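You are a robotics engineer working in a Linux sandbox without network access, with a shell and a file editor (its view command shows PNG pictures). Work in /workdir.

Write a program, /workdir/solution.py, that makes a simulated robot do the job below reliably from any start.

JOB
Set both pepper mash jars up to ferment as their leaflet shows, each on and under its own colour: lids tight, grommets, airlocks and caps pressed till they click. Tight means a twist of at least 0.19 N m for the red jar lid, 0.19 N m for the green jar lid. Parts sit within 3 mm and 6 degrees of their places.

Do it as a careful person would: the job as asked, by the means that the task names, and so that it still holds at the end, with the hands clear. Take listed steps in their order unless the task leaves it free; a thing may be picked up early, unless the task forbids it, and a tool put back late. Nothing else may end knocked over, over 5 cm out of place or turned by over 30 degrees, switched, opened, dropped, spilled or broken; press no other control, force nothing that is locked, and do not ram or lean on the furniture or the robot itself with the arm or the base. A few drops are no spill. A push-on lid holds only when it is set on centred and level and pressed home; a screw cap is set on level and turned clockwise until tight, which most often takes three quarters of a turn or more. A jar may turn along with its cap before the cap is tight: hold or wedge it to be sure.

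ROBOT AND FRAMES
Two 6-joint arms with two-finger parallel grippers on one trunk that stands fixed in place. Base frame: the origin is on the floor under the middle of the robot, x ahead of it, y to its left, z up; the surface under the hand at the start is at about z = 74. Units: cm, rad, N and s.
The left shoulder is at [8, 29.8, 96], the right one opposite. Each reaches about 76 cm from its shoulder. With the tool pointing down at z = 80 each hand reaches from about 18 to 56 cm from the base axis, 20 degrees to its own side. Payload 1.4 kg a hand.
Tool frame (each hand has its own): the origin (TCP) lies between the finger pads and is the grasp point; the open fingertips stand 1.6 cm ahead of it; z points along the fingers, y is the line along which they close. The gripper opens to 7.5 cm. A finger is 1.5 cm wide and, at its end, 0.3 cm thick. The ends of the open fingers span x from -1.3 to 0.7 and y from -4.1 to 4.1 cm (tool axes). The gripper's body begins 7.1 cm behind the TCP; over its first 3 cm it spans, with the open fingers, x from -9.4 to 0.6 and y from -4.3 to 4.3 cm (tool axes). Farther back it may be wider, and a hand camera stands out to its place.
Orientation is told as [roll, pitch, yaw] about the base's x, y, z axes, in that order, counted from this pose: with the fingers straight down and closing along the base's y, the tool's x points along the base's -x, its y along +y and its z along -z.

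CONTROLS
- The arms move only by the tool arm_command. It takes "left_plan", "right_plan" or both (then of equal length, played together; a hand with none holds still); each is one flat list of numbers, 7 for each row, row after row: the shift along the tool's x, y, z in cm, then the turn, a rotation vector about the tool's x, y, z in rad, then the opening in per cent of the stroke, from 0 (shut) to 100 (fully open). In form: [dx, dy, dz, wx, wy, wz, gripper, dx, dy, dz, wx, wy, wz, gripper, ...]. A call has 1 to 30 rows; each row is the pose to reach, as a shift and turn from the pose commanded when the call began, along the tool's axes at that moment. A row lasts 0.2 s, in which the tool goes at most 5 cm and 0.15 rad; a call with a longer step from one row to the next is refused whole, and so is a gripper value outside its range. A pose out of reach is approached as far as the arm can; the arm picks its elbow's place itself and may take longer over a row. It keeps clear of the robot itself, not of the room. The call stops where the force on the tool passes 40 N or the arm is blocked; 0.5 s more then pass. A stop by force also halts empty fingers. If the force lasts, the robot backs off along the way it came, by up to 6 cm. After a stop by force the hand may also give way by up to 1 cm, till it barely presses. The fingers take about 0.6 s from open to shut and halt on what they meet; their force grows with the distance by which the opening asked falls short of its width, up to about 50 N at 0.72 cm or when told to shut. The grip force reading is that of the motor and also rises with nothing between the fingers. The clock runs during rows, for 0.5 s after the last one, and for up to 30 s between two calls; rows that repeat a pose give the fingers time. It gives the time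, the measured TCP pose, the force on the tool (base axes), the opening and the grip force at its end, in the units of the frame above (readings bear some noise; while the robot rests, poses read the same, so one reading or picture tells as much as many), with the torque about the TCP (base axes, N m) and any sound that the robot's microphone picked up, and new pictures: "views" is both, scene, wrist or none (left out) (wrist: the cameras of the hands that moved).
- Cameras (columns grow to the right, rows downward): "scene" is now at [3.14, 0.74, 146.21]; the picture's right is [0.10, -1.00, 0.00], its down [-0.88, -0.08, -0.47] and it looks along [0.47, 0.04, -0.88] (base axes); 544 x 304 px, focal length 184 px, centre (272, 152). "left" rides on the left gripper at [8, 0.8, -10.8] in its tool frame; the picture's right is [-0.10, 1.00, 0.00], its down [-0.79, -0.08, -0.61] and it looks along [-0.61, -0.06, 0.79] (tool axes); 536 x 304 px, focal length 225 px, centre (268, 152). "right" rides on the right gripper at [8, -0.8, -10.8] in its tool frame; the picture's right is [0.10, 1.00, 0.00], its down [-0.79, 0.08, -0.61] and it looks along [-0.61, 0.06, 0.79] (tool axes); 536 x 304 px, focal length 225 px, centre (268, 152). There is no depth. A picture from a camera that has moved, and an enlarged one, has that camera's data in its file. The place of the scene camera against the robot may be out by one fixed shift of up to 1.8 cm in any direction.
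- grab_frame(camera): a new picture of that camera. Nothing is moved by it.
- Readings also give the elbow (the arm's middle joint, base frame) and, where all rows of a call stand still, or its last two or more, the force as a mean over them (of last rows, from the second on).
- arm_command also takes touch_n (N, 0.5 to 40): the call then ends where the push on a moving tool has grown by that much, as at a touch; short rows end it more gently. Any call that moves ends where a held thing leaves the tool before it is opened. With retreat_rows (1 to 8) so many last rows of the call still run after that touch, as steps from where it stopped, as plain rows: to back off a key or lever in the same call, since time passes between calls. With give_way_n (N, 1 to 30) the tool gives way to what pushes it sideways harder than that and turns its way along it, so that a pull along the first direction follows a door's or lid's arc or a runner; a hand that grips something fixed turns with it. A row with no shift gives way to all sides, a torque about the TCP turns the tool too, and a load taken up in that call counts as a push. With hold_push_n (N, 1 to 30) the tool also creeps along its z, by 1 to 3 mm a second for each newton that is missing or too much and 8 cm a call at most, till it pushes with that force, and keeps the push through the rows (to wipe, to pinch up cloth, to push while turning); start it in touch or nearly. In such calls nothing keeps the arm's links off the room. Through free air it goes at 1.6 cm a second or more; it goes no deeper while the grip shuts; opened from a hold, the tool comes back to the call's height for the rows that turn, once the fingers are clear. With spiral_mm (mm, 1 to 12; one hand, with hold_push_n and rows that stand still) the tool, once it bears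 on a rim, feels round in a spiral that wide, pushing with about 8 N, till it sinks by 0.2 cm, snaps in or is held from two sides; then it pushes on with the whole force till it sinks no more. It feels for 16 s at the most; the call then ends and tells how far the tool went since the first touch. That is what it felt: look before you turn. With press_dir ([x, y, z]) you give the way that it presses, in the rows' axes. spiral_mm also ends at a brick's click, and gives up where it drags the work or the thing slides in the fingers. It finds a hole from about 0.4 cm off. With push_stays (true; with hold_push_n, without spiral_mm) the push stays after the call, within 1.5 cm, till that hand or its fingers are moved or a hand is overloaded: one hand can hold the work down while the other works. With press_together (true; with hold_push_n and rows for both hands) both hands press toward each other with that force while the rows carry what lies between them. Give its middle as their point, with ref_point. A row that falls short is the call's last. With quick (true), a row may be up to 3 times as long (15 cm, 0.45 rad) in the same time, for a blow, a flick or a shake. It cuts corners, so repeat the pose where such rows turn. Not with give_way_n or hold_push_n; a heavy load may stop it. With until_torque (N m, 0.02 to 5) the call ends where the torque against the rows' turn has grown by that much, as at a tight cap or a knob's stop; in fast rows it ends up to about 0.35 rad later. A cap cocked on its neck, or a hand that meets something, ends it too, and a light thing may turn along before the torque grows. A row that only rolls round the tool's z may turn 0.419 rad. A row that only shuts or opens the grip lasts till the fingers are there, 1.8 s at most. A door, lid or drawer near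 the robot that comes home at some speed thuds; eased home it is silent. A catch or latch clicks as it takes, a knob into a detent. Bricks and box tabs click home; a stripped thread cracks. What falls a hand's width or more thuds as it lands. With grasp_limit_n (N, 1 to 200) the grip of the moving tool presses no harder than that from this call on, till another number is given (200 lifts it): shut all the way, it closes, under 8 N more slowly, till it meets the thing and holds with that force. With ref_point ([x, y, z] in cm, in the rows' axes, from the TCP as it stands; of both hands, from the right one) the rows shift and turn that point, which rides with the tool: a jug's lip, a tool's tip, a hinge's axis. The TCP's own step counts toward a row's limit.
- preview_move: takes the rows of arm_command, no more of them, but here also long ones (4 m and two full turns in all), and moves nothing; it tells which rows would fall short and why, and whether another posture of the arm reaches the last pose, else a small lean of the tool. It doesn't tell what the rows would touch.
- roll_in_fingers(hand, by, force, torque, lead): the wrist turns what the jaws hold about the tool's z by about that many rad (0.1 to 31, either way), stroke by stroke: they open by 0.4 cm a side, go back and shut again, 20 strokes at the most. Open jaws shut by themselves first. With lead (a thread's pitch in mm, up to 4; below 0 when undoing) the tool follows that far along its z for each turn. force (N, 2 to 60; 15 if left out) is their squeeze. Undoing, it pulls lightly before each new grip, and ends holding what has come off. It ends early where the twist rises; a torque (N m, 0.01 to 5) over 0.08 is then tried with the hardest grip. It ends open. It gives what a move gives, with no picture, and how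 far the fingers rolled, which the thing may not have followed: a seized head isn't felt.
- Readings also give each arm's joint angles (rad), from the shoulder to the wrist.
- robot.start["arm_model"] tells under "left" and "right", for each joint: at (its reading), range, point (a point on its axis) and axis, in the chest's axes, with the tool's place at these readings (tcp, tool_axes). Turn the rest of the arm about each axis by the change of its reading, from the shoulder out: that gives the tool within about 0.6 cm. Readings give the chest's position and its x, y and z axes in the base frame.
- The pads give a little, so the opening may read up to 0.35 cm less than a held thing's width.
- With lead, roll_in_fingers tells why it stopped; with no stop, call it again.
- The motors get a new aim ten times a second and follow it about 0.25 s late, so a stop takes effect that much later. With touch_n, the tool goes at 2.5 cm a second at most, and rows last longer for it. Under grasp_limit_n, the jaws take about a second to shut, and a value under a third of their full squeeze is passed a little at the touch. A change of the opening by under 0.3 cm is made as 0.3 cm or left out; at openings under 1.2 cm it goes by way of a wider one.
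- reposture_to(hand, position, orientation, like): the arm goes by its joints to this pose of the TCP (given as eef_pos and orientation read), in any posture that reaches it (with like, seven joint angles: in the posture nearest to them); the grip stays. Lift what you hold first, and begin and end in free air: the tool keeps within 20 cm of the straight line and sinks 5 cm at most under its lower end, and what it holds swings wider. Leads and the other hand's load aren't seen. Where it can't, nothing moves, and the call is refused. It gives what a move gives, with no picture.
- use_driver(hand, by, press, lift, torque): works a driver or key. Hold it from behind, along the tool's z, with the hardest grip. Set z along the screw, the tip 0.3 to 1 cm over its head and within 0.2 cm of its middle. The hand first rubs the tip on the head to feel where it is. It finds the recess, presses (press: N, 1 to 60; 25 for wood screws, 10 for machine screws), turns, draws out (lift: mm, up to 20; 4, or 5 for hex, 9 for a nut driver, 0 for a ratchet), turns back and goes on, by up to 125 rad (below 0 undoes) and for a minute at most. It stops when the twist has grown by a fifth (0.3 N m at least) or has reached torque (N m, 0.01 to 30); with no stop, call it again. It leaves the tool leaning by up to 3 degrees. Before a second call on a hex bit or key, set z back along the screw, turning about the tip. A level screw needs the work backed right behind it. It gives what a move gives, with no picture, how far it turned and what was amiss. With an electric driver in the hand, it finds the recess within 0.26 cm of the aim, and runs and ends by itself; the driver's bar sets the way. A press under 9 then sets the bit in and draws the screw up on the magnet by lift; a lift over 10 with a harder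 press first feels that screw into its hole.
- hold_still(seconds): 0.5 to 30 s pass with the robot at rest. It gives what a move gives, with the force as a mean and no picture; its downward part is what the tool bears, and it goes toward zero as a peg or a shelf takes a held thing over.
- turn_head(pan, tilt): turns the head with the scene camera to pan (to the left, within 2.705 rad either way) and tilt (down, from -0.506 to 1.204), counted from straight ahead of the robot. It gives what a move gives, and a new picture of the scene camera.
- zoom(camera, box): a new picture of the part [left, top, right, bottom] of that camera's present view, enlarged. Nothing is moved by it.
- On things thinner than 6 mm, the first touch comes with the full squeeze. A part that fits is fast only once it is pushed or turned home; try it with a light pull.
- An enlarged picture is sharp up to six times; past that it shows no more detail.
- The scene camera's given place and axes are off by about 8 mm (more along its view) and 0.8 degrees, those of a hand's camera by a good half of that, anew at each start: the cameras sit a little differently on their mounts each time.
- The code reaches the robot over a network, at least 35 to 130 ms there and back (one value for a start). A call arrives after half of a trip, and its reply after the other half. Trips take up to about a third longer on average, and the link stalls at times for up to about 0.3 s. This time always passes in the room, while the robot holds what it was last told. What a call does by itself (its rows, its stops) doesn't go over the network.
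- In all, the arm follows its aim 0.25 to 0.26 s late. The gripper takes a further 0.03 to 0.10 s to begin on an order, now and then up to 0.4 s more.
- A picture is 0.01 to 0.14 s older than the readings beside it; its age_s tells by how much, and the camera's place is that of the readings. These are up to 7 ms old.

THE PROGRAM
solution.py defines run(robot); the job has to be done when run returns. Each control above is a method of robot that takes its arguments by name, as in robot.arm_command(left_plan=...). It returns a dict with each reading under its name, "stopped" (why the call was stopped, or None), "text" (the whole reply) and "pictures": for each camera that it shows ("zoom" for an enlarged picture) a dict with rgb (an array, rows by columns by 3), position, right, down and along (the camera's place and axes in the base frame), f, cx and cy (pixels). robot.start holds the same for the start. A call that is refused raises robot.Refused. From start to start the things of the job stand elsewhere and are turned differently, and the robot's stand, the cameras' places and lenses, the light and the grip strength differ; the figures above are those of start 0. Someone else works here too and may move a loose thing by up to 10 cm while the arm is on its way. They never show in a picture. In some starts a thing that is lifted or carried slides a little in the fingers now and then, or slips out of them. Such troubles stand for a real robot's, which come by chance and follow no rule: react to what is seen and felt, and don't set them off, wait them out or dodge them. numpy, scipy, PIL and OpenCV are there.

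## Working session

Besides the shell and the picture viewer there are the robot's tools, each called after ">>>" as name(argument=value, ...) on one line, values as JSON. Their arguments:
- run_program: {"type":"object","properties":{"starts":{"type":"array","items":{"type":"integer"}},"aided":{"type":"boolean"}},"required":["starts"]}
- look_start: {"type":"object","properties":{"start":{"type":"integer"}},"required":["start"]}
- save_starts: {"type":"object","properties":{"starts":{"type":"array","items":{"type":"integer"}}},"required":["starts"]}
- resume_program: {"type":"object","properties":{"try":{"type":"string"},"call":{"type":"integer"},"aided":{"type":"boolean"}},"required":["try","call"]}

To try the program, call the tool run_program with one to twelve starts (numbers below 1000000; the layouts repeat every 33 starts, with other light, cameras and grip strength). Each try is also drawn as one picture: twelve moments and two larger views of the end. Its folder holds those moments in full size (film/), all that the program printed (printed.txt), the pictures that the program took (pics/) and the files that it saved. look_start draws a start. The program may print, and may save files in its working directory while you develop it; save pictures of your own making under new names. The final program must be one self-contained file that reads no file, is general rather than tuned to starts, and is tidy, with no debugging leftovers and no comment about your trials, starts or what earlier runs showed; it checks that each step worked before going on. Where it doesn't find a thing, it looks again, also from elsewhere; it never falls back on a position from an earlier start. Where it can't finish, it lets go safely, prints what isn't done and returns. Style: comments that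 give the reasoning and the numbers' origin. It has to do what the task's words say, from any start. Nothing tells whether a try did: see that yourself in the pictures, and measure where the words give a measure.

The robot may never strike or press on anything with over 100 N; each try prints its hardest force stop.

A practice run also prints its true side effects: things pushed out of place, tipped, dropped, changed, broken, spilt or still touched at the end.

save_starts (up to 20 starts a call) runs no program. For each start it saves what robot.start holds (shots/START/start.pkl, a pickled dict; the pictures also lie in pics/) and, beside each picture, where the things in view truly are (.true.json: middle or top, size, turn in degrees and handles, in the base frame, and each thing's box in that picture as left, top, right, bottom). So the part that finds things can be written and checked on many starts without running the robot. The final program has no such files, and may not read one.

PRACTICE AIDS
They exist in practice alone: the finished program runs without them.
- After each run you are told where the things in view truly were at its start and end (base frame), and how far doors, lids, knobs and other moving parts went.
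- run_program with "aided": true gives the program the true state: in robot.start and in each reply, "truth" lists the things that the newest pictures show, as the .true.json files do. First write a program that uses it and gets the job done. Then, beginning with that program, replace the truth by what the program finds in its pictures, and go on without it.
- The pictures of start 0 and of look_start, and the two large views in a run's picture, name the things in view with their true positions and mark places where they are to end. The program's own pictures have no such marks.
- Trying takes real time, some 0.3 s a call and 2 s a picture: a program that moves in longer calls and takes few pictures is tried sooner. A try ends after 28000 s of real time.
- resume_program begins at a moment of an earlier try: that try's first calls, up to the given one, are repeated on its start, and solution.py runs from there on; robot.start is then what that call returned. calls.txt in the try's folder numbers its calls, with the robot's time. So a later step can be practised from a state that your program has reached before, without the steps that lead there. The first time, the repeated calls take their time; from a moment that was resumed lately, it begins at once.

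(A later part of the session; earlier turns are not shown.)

```bash
cd /workdir && cat src/b_kin.py src/c_shapes.py src/d_vision.py
```

```text
# ---------------------------------------------------------------------------
# Rigid poses and the arm's kinematics (cm, rad; poses are 4 x 4 matrices)
# ---------------------------------------------------------------------------

SIDE = {"left": 1, "right": -1}
TOOL_DOWN = np.diag([-1.0, 1.0, -1.0])  # the tool's axes at orientation [0, 0, 0]
UP = np.array([0.0, 0.0, 1.0])

# Link lengths and joint ranges, from robot.start["arm_model"]. The third of the
# seven joints that are read is a dummy and is left out everywhere.
YAW_AXIS = np.array([6.0, 30.0, 96.0])
SHOULDER_OUT, UPPER_ARM, FOREARM, ELBOW_STRAIGHT = 2.0, 26.41, 25.22, 0.24
WRIST_LINK, HAND_LENGTH, HAND_CRANK = 7.40, 16.63, 4.40
JOINT_LOW = np.array([-2.58, -1.53, ELBOW_STRAIGHT, -1.536, 0.035, -2.06])
JOINT_HIGH = np.array([3.01, 2.05, 3.05, 1.536, 3.10, 2.06])


def turn(axis, angle):
    """Rotation matrices about x, y or z (axis 0, 1, 2); angle may be an array."""
    angle = np.asarray(angle, float)
    i, j = (axis + 1) % 3, (axis + 2) % 3
    R = np.zeros(angle.shape + (3, 3))
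    R[..., axis, axis] = 1.0
    R[..., i, i] = R[..., j, j] = np.cos(angle)
    R[..., j, i] = np.sin(angle)
    R[..., i, j] = -np.sin(angle)
    return R


def frame(R=np.eye(3), p=(0.0, 0.0, 0.0)):
    R, p = np.asarray(R, float), np.asarray(p, float)
    M = np.zeros(np.broadcast_shapes(R.shape[:-2], p.shape[:-1]) + (4, 4))
    M[..., :3, :3], M[..., :3, 3], M[..., 3, 3] = R, p, 1.0
    return M


def shift(x=0.0, y=0.0, z=0.0):
    return frame(p=(x, y, z))


def inverse(M):
    Rt = np.swapaxes(M[..., :3, :3], -1, -2)
    return frame(Rt, -(Rt @ M[..., :3, 3:])[..., 0])


def carry(M, points):
    """Points given in the frame M, in M's parent frame."""
    return np.asarray(points, float) @ np.swapaxes(M[..., :3, :3], -1, -2) + (
        M[..., None, :3, 3] if M.ndim > 2 else M[:3, 3])


def rotvec(R):
    return Rotation.from_matrix(R).as_rotvec()


def rotmat(vector):
    return Rotation.from_rotvec(vector).as_matrix()


def unit(v):
    return v / np.maximum(np.linalg.norm(v, axis=-1, keepdims=True), 1e-9)


def wrap(angle, period=2 * np.pi):
    return (angle + period / 2) % period - period / 2


def tool_pose(point, heading=0.0, lean=0.0):
    """The fingers point down and, by lean, towards the heading; they close level."""
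    return frame(turn(2, heading) @ turn(1, -np.asarray(lean, float)) @ TOOL_DOWN, point)


def between(A, B, share):
    """Poses on the straight way from A to B."""
    share = np.asarray(share, float)[:, None]
    return frame(A[:3, :3] @ rotmat(share * rotvec(A[:3, :3].T @ B[:3, :3])),
                 A[:3, 3] + share * (B[:3, 3] - A[:3, 3]))


def links(q, side):
    """Frames of upper arm, forearm, wrist link, roll motor and tool at joint angles q."""
    q = np.asarray(q, float)
    yaw = turn(2, -side * q[..., 0])
    upper = yaw @ turn(1, q[..., 1])
    fore = yaw @ turn(1, q[..., 1] + q[..., 2] - ELBOW_STRAIGHT)
    wrist = yaw @ turn(1, q[..., 1] + q[..., 2] + q[..., 3])
    motor = wrist @ turn(0, -side * (q[..., 4] - np.pi / 2))
    tool = motor @ turn(2, -side * q[..., 5])
    p0 = YAW_AXIS * [1, side, 1] + SHOULDER_OUT * yaw[..., 0]
    p1 = p0 + UPPER_ARM * upper[..., 2]
    p2 = p1 + FOREARM * fore[..., 2]
    p3 = p2 + WRIST_LINK * wrist[..., 2]
    p4 = p3 + HAND_CRANK * tool[..., 0] + HAND_LENGTH * tool[..., 2]
    return [frame(*f) for f in ((upper, p0), (fore, p1), (wrist, p2), (motor, p3), (tool, p4))]


def forward(q, side):
    return links(q, side)[-1]


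def solve(M, side):
    """Joint angles (elbow up) for tool poses M, and how far they keep from their limits.

    The margin is in rad; below zero the pose is out of reach.
    """
    R = M[..., :3, :3]
    v = M[..., :3, 3] - HAND_CRANK * R[..., 0] - HAND_LENGTH * R[..., 2] - YAW_AXIS * [1, side, 1]
    azimuth = np.arctan2(v[..., 1], v[..., 0])
    R = turn(2, -azimuth) @ R
    pitch = np.arctan2(R[..., 0, 2], R[..., 2, 2])
    pitch = wrap(pitch - 2.4) + 2.4
    sideways = -np.arcsin(np.clip(R[..., 1, 2], -1, 1))
    roll = np.arctan2(R[..., 1, 0], R[..., 1, 1])
    out = np.hypot(v[..., 0], v[..., 1]) - SHOULDER_OUT - WRIST_LINK * np.sin(pitch)
    rise = v[..., 2] - WRIST_LINK * np.cos(pitch)
    cosine = (out ** 2 + rise ** 2 - UPPER_ARM ** 2 - FOREARM ** 2) / (2 * UPPER_ARM * FOREARM)
    bend = np.arccos(np.clip(cosine, -1, 1))
    shoulder = np.arctan2(out, rise) - np.arctan2(FOREARM * np.sin(bend), UPPER_ARM + FOREARM * np.cos(bend))
    elbow = bend + ELBOW_STRAIGHT
    q = np.stack([-side * azimuth, shoulder, elbow, pitch - shoulder - elbow,
                  np.pi / 2 - side * sideways, -side * roll], -1)
    margin = np.minimum(q - JOINT_LOW, JOINT_HIGH - q).min(-1)
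    return q, np.where(cosine > 1, 1 - cosine, margin)


# ---------------------------------------------------------------------------
# The things of the job. Sizes are in cm, measured in close-up pictures.
# Each thing's own frame has its origin under its middle and z up as it is fitted.
# ---------------------------------------------------------------------------

TABLE_Z = 74.0


class Shape:
    """Edges that show in a picture, and solids that hide edges or block the hand.

    rings: (radius, height); barrels: (radius, from, to), whose outlines are edges;
    lines: (point, point); drums: solid barrels; boxes: solid (low corner, high corner).
    """

    def __init__(self, rings=(), barrels=(), lines=(), drums=None, boxes=(), clear=False):
        self.rings, self.barrels, self.boxes, self.clear = rings, barrels, boxes, clear
        self.drums = barrels if drums is None else drums
        self.lines = np.array(lines, float).reshape(-1, 2, 3)
        corners = [(s * r, s * r, z) for r, z0, z1 in self.drums for s, z in ((-1, z0), (1, z1))]
        corners += [corner for box in boxes for corner in box]
        self.low, self.high = np.min(corners, 0), np.max(corners, 0)
        self.middle = (self.low + self.high) / 2
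        self.size = np.linalg.norm(self.high - self.low) / 2


def oblong(x, y, half_x, half_y, z, trim=0.0):
    """The four edges of a level rectangle, each shortened by trim at both ends."""
    a, b = half_x - trim, half_y - trim
    return ([((x - a, y + s * half_y, z), (x + a, y + s * half_y, z)) for s in (-1, 1)]
            + [((x + s * half_x, y - b, z), (x + s * half_x, y + b, z)) for s in (-1, 1)])


def block(x, y, half_x, half_y, z0, z1):
    return (x - half_x, y - half_y, z0), (x + half_x, y + half_y, z1)


# ---------------------------------------------------------------------------
# Fitting known shapes to pictures by their edges
# ---------------------------------------------------------------------------

class View:
    """A picture with its camera. pose starts as told and is corrected by the fits."""

    def __init__(self, picture):
        self.rgb = picture["rgb"]
        axes = np.c_[picture["right"], picture["down"], picture["along"]]
        self.told = frame(Rotation.from_matrix(axes).as_matrix(), picture["position"])
        self.pose = self.told.copy()
        self.f = float(picture["f"])
        self.centre = np.array([picture["cx"], picture["cy"]]) - 0.5  # pixel middles
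        self.height, self.width = self.rgb.shape[:2]
        self.smooth = cv2.GaussianBlur(self.rgb.astype(np.float32), (0, 0), 0.8)
        self.cover = []  # convex outlines of the hand that carries the camera

    def project(self, points):
        local = carry(inverse(self.pose), points)
        return self.centre + self.f * local[..., :2] / np.maximum(local[..., 2:], 0.5)

    def depth(self, points):
        return (np.asarray(points) - self.pose[:3, 3]) @ self.pose[:3, 2]

    def inside(self, pixels, border=2):
        return ((pixels > border) & (pixels < (self.width - 1 - border, self.height - 1 - border))).all(-1)

    def sample(self, pixels, image=None):
        pixels = np.asarray(pixels, np.float32)
        return cv2.remap(self.smooth if image is None else image, pixels[..., 0], pixels[..., 1],
                         cv2.INTER_LINEAR, borderMode=cv2.BORDER_REPLICATE)


class Thing:
    def __init__(self, kind, colour=None, pose=None):
        self.kind, self.colour, self.pose = kind, colour, pose
        self.shape = SHAPES[kind]

    @property
    def name(self):
        return f"{self.colour} {self.kind}" if self.colour else self.kind

    @property
    def middle(self):
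        return carry(self.pose, self.shape.middle)


def outline(thing, eye, step):
    """Points on the thing's edges about step apart, with tangents, in its own frame."""
    shape = thing.shape
    eye = carry(inverse(thing.pose), eye)
    points, tangents = [], []
    lines = list(shape.lines)
    for radius, z in shape.rings:
        count = int(np.clip(2 * np.pi * radius / step, 10, 90))
        a = np.arange(count) * 2 * np.pi / count
        points.append(np.c_[radius * np.cos(a), radius * np.sin(a), np.full(count, z)])
        tangents.append(np.c_[-np.sin(a), np.cos(a), np.zeros(count)])
    for radius, z0, z1 in shape.barrels:
        away = np.hypot(eye[0], eye[1])
        if away > 1.2 * radius:
            for a in np.arctan2(eye[1], eye[0]) + np.array([-1, 1]) * np.arccos(radius / away):
                lines.append(np.array([(radius * np.cos(a), radius * np.sin(a), z) for z in (z0, z1)]))
    for a, b in lines:
        count = int(np.clip(np.linalg.norm(b - a) / step, 1, 40))
        points.append(a + (b - a) * ((np.arange(count) + 0.5) / count)[:, None])
        tangents.append(np.tile(unit(b - a), (count, 1)))
    return np.concatenate(points), np.concatenate(tangents)


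def hidden(points, eye, thing, grow):
    """Which of the points the thing's solids, grown by so much, hide from the eye."""
    back = inverse(thing.pose)
    p = carry(back, points)
    d = carry(back, eye) - p
    d = np.where(np.abs(d) < 1e-9, 1e-9, d)
    result = np.zeros(len(p), bool)
    for low, high in thing.shape.boxes:
        a, b = (np.subtract(low, grow) - p) / d, (np.add(high, grow) - p) / d
        result |= np.maximum(np.minimum(a, b).max(1), 0) < np.minimum(np.maximum(a, b).min(1), 1)
    flat = d[:, 0] ** 2 + d[:, 1] ** 2
    nearest = -(p[:, 0] * d[:, 0] + p[:, 1] * d[:, 1]) / flat
    miss = p[:, 0] ** 2 + p[:, 1] ** 2 - nearest ** 2 * flat
    for radius, z0, z1 in thing.shape.drums:
        half = np.sqrt(np.maximum((radius + grow) ** 2 - miss, 0) / flat)
        a, b = (z0 - grow - p[:, 2]) / d[:, 2], (z1 + grow - p[:, 2]) / d[:, 2]
        result |= (np.maximum(np.maximum(np.minimum(a, b), nearest - half), 0)
                   < np.minimum(np.minimum(np.maximum(a, b), nearest + half), 1))
    return result


def visible_edges(view, thing, others, spacing=5.0, border=2):
    """Edge points of the thing that the view shows (own frame), with their tangents."""
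    eye = view.pose[:3, 3]
    depth = view.depth(thing.middle)
    reach = view.f * thing.shape.size / max(depth - thing.shape.size, 1.0)
    if depth < 3 or not view.inside(view.project(thing.middle), -reach):
        return np.zeros((0, 3)), np.zeros((0, 3))
    local, tangents = outline(thing, eye, spacing * depth / view.f)
    points = carry(thing.pose, local)
    pixels = view.project(points)
    keep = view.inside(pixels, border) & (view.depth(points) > 2)
    if not thing.shape.clear:
        keep &= ~hidden(points, eye, thing, -0.03)
    sight = unit(thing.middle - eye)
    for other in others:
        offset = other.middle - eye
        near = np.linalg.norm(offset - (offset @ sight) * sight) < other.shape.size + thing.shape.size
        if other is not thing and near:
            keep &= ~hidden(points, eye, other, -0.03)
    for corners in view.cover:
        sides = np.roll(corners, -1, 0) - corners
        offsets = pixels[:, None] - corners
        keep &= (sides[:, 0] * offsets[..., 1] - sides[:, 1] * offsets[..., 0] < 0).any(1)
    return local[keep], tangents[keep]


def across(view, points, tangents):
    """Pixels of edge points and the unit normals of their edges in the picture."""
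    pixels = view.project(points)
    along = unit(view.project(points + 0.01 * tangents) - pixels)
    return pixels, np.c_[-along[:, 1], along[:, 0]]


def contrast(step, level):
    """Strength of a colour step. A change of hue counts more than one of brightness,
    which shadows make as well; dividing by the level evens out the light."""
    unit_level = unit(level + 4.0)
    bright = (step * unit_level).sum(-1)
    hue = np.maximum((step ** 2).sum(-1) - bright ** 2, 0)
    return np.sqrt(bright ** 2 + 6.0 * hue) / (np.linalg.norm(level, axis=-1) + 25.0)


def profiles(view, pixels, normals, reach, stride):
    """Edge strength along each normal, at offsets of -reach ... reach strides."""
    offsets = np.arange(-reach - 1, reach + 2) * stride
    image = view.smooth if stride <= 1.5 else cv2.GaussianBlur(view.smooth, (0, 0), 0.5 * stride)
    line = pixels[:, None] + offsets[:, None] * normals[:, None]
    sideways = 1.5 * max(stride, 1.0) * np.c_[normals[:, 1], -normals[:, 0]][:, None]
    colours = sum(view.sample(line + s * sideways, image) for s in (-1, 0, 1)) / 3
    return contrast((colours[:, 2:] - colours[:, :-2]) / min(stride, 1.0),
                    (colours[:, 2:] + colours[:, :-2]) / 2)


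def find_edges(view, pixels, normals, window):
    """For each point the offset of the best edge within about window pixels, and a weight."""
    stride = max(0.5, window / 8)
    reach = int(np.ceil(1.5 * window / stride))
    strength = profiles(view, pixels, normals, reach, stride)
    offsets = np.arange(-reach + 1, reach) * stride
    before, here, after = strength[:, :-2], strength[:, 1:-1], strength[:, 2:]
    peaks = np.where((here >= before) & (here > after), here, 0)
    best = np.argmax(np.sqrt(peaks) * np.exp(-0.5 * (offsets / window) ** 2), 1)
    rows = np.arange(len(best))
    a, b, c = before[rows, best], here[rows, best], after[rows, best]
    found = offsets[best] + stride * np.clip(0.5 * (a - c) / np.minimum(a - 2 * b + c, -1e-9), -1, 1)
    peak = peaks[rows, best]
    return found, peak ** 2 / (peak ** 2 + 0.06 ** 2)  # grain alone gives about 0.02


def edge_field(image):
    """Per pixel (cos 2a, sin 2a) of the edge normal a, fading to 0 where there is no edge."""
    dx, dy = (cv2.Sobel(image, cv2.CV_32F, *order, scale=0.25) for order in ((1, 0), (0, 1)))
    xx, yy, diagonal = (contrast(step, image) ** 2 for step in (dx, dy, dx + dy))
    return np.dstack([xx - yy, diagonal - xx - yy]) / (xx + yy + 0.06 ** 2)[..., None]


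def window_of(view, middle, half, scale):
    """A square of the picture round a pixel, shrunk by scale, and which of it is inside."""
    grid = middle + scale * np.stack(np.meshgrid(*[np.arange(-half, half + 1)] * 2), -1)
    image = view.smooth if scale < 1.3 else cv2.GaussianBlur(view.smooth, (0, 0), 0.45 * scale)
    return view.sample(grid, image), view.inside(grid, 0)


def search(view, thing, others, reach, poses=None):
    """Slide the thing's outline over the picture, by up to reach cm, for each of the poses.

    Gives the best share of matching edges, its pose and its shift in pixels.
    """
    start = thing.pose
    per_cm = view.f / view.depth(thing.middle)
    middle = view.project(thing.middle)
    scale = max(1.0, per_cm * thing.shape.size / 45, per_cm / 11)
    slide = int(np.ceil(reach * per_cm / scale))
    templates = []
    for pose in [start] if poses is None else poses:
        thing.pose = pose
        local, tangents = visible_edges(view, thing, others, 2.5 * scale, -reach * per_cm)
        if len(local) >= 10:
            pixels, normals = across(view, carry(pose, local), tangents @ pose[:3, :3].T)
            templates.append((pose, np.rint((pixels - middle) / scale).astype(int), normals))
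    thing.pose = start
    best = (0.0, start, np.zeros(2))
    if not templates:
        return best
    half = max(np.abs(cells).max() for _, cells, _ in templates)
    if half > 200:
        return best
    image, seen = window_of(view, middle, half + slide, scale)
    field = cv2.GaussianBlur(edge_field(image) * seen[..., None].astype(np.float32), (0, 0), 0.8)
    far = np.hypot(*np.meshgrid(*[np.arange(-slide, slide + 1)] * 2)) / slide
    for pose, cells, normals in templates:
        stamp = np.zeros((2 * half + 1, 2 * half + 1, 2), np.float32)
        doubled = np.c_[normals[:, 0] ** 2 - normals[:, 1] ** 2, 2 * normals[:, 0] * normals[:, 1]]
        np.add.at(stamp, (cells[:, 1] + half, cells[:, 0] + half), doubled / len(cells))
        score = cv2.matchTemplate(field, stamp, cv2.TM_CCORR) - 0.05 * far ** 2
        row, column = np.unravel_index(np.argmax(score), score.shape)
        if score[row, column] > best[0]:
            best = (float(score[row, column]), pose, scale * (np.array([column, row]) - slide))
    return best


def nudged(pose, step, pivot):
    """The pose shifted by step[:3] and turned by step[3:] about the pivot (base axes)."""
    R = rotmat(step[3:])
    return frame(R, pivot + step[:3] - R @ pivot) @ pose


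def offset_from(pose, prior, pivot):
    """The step of nudged() that leads from the prior to the pose; pivot is in their own frame."""
    return np.r_[carry(pose, pivot) - carry(prior, pivot), rotvec(pose[:3, :3] @ prior[:3, :3].T)]


def pixel_slopes(view, points, normals, pivot):
    """How far edge points move along their normals for a nudge about the pivot."""
    R, local = view.pose[:3, :3], carry(inverse(view.pose), points)
    depth = local[:, 2:]
    pull = view.f / depth * np.c_[normals, -(normals * local[:, :2]).sum(1, keepdims=True) / depth] @ R.T
    return np.c_[pull, np.cross(points - pivot, pull)]


def spread(across_cm, up_cm, tilt_deg, yaw_deg):
    """How far a pose may be off: one standard deviation for each part of a nudge."""
    return np.r_[across_cm, across_cm, up_cm, np.radians([tilt_deg, tilt_deg, yaw_deg])]


def refine(views, loose, scenery, windows, eye=None):
    """Fit the poses of things, and of the camera, to the edges in pictures from one place.

    loose: (thing, expected pose, spread); eye: (expected pose, pivot in the camera's frame,
    spread), or None if the camera is known. windows: how far to look for each edge in each
    round, in cm at the thing. Gives, for each thing, the share of its edges that were met
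    and their number.
    """
    priors = [(eye[0], eye[1], eye[2]) if eye else (views[0].pose, np.zeros(3), np.full(6, 1e-5))]
    priors += [(pose, thing.shape.middle, sigma) for thing, pose, sigma in loose]
    stiffness = np.concatenate([sigma for _, _, sigma in priors]) ** -2.0
    edges, met = {}, {}
    for round_, window in enumerate(windows):
        poses = [views[0].pose] + [thing.pose for thing, _, _ in loose]
        pivots = [carry(pose, prior[1]) for pose, prior in zip(poses, priors)]
        blocks = []
        for k, (thing, _, _) in enumerate(loose, 1):
            met[thing] = (0.0, 0)
            for view in views:
                per_cm = view.f / max(view.depth(thing.middle), 3.0)
                if round_ % 3 == 0:
                    edges[k, view] = visible_edges(view, thing, scenery, max(4.0, 0.1 * per_cm))
                local, tangents = edges[k, view]
                if len(local) < 6:
                    continue
                points = carry(thing.pose, local)
                pixels, normals = across(view, points, tangents @ thing.pose[:3, :3].T)
                wide = max(window * per_cm, 1.2)
                found, weight = find_edges(view, pixels, normals, wide)
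                slopes = np.zeros((len(local), 6 * len(priors)))
                slopes[:, :6] = -pixel_slopes(view, points, normals, pivots[0])
                slopes[:, 6 * k:6 * k + 6] = pixel_slopes(view, points, normals, pivots[k])
                # Neighbouring points err alike, so a thing counts as 40 points at the most.
                noise = max(0.4, 0.25 * wide) * np.sqrt(max(1.0, len(local) / 40))
                blocks.append((slopes, found, weight / noise ** 2, np.full(len(local), 0.5 * wide)))
                if len(local) > met[thing][1]:
                    close = np.abs(found) < max(1.0, 0.04 * per_cm)
                    met[thing] = (float(np.mean(weight * close)), len(local))
        if not blocks:
            break
        slopes, found, weight, tolerance = (np.concatenate(part) for part in zip(*blocks))
        offsets = np.concatenate([offset_from(pose, prior[0], prior[1]) for pose, prior in zip(poses, priors)])
        step = np.zeros(len(offsets))
        for attempt in range(4):  # reweighting shuts out points that took a wrong edge
            miss = (found - slopes @ step) / (tolerance * (3.0 if attempt == 0 else 1.0))
            weighted = slopes * (weight / (1 + miss ** 2) ** 2)[:, None]
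            step = np.linalg.solve(weighted.T @ slopes + np.diag(stiffness), weighted.T @ found - stiffness * offsets)
        for view in views:
            view.pose = nudged(poses[0], step[:6], pivots[0])
        for k, (thing, _, _) in enumerate(loose, 1):
            thing.pose = nudged(thing.pose, step[6 * k:6 * k + 6], pivots[k])
    return met


def align_roughly(view, landmarks, scenery, reach, eye):
    """Move the camera so that most landmarks fall where a search by reach cm finds them."""
    points, pixels, weights = [], [], []
    for thing in landmarks:
        if view.inside(view.project(thing.middle), 0) and view.depth(thing.middle) > 3:
            score, _, slide = search(view, thing, scenery, reach * max(1.0, view.depth(thing.middle) / 25))
            if score > 0.33:
                points.append(thing.middle)
                pixels.append(view.project(thing.middle) + slide)
                weights.append(score ** 2)
    if not points:
        return 0
    points, pixels = np.repeat(points, 2, 0), np.array(pixels)
    normals = np.tile(np.eye(2), (len(pixels), 1))
    prior, pivot, sigma = eye
    per_cm = view.f / view.depth(points[::2])
    for tolerance in (3.0, 2.0, 1.2, 0.8, 0.5, 0.5):
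        miss = pixels - view.project(points[::2])
        agree = 1 / (1 + (np.linalg.norm(miss, axis=1) / per_cm / tolerance) ** 2) ** 2
        slopes = -pixel_slopes(view, points, normals, carry(view.pose, pivot))
        weighted = slopes * np.repeat(weights * agree / (0.2 * per_cm) ** 2, 2)[:, None]
        step = np.linalg.solve(weighted.T @ slopes + np.diag(sigma ** -2.0),
                               weighted.T @ miss.ravel() - offset_from(view.pose, prior, pivot) / sigma ** 2)
        view.pose = nudged(view.pose, step, carry(view.pose, pivot))
    return int((agree > 0.3).sum())
```

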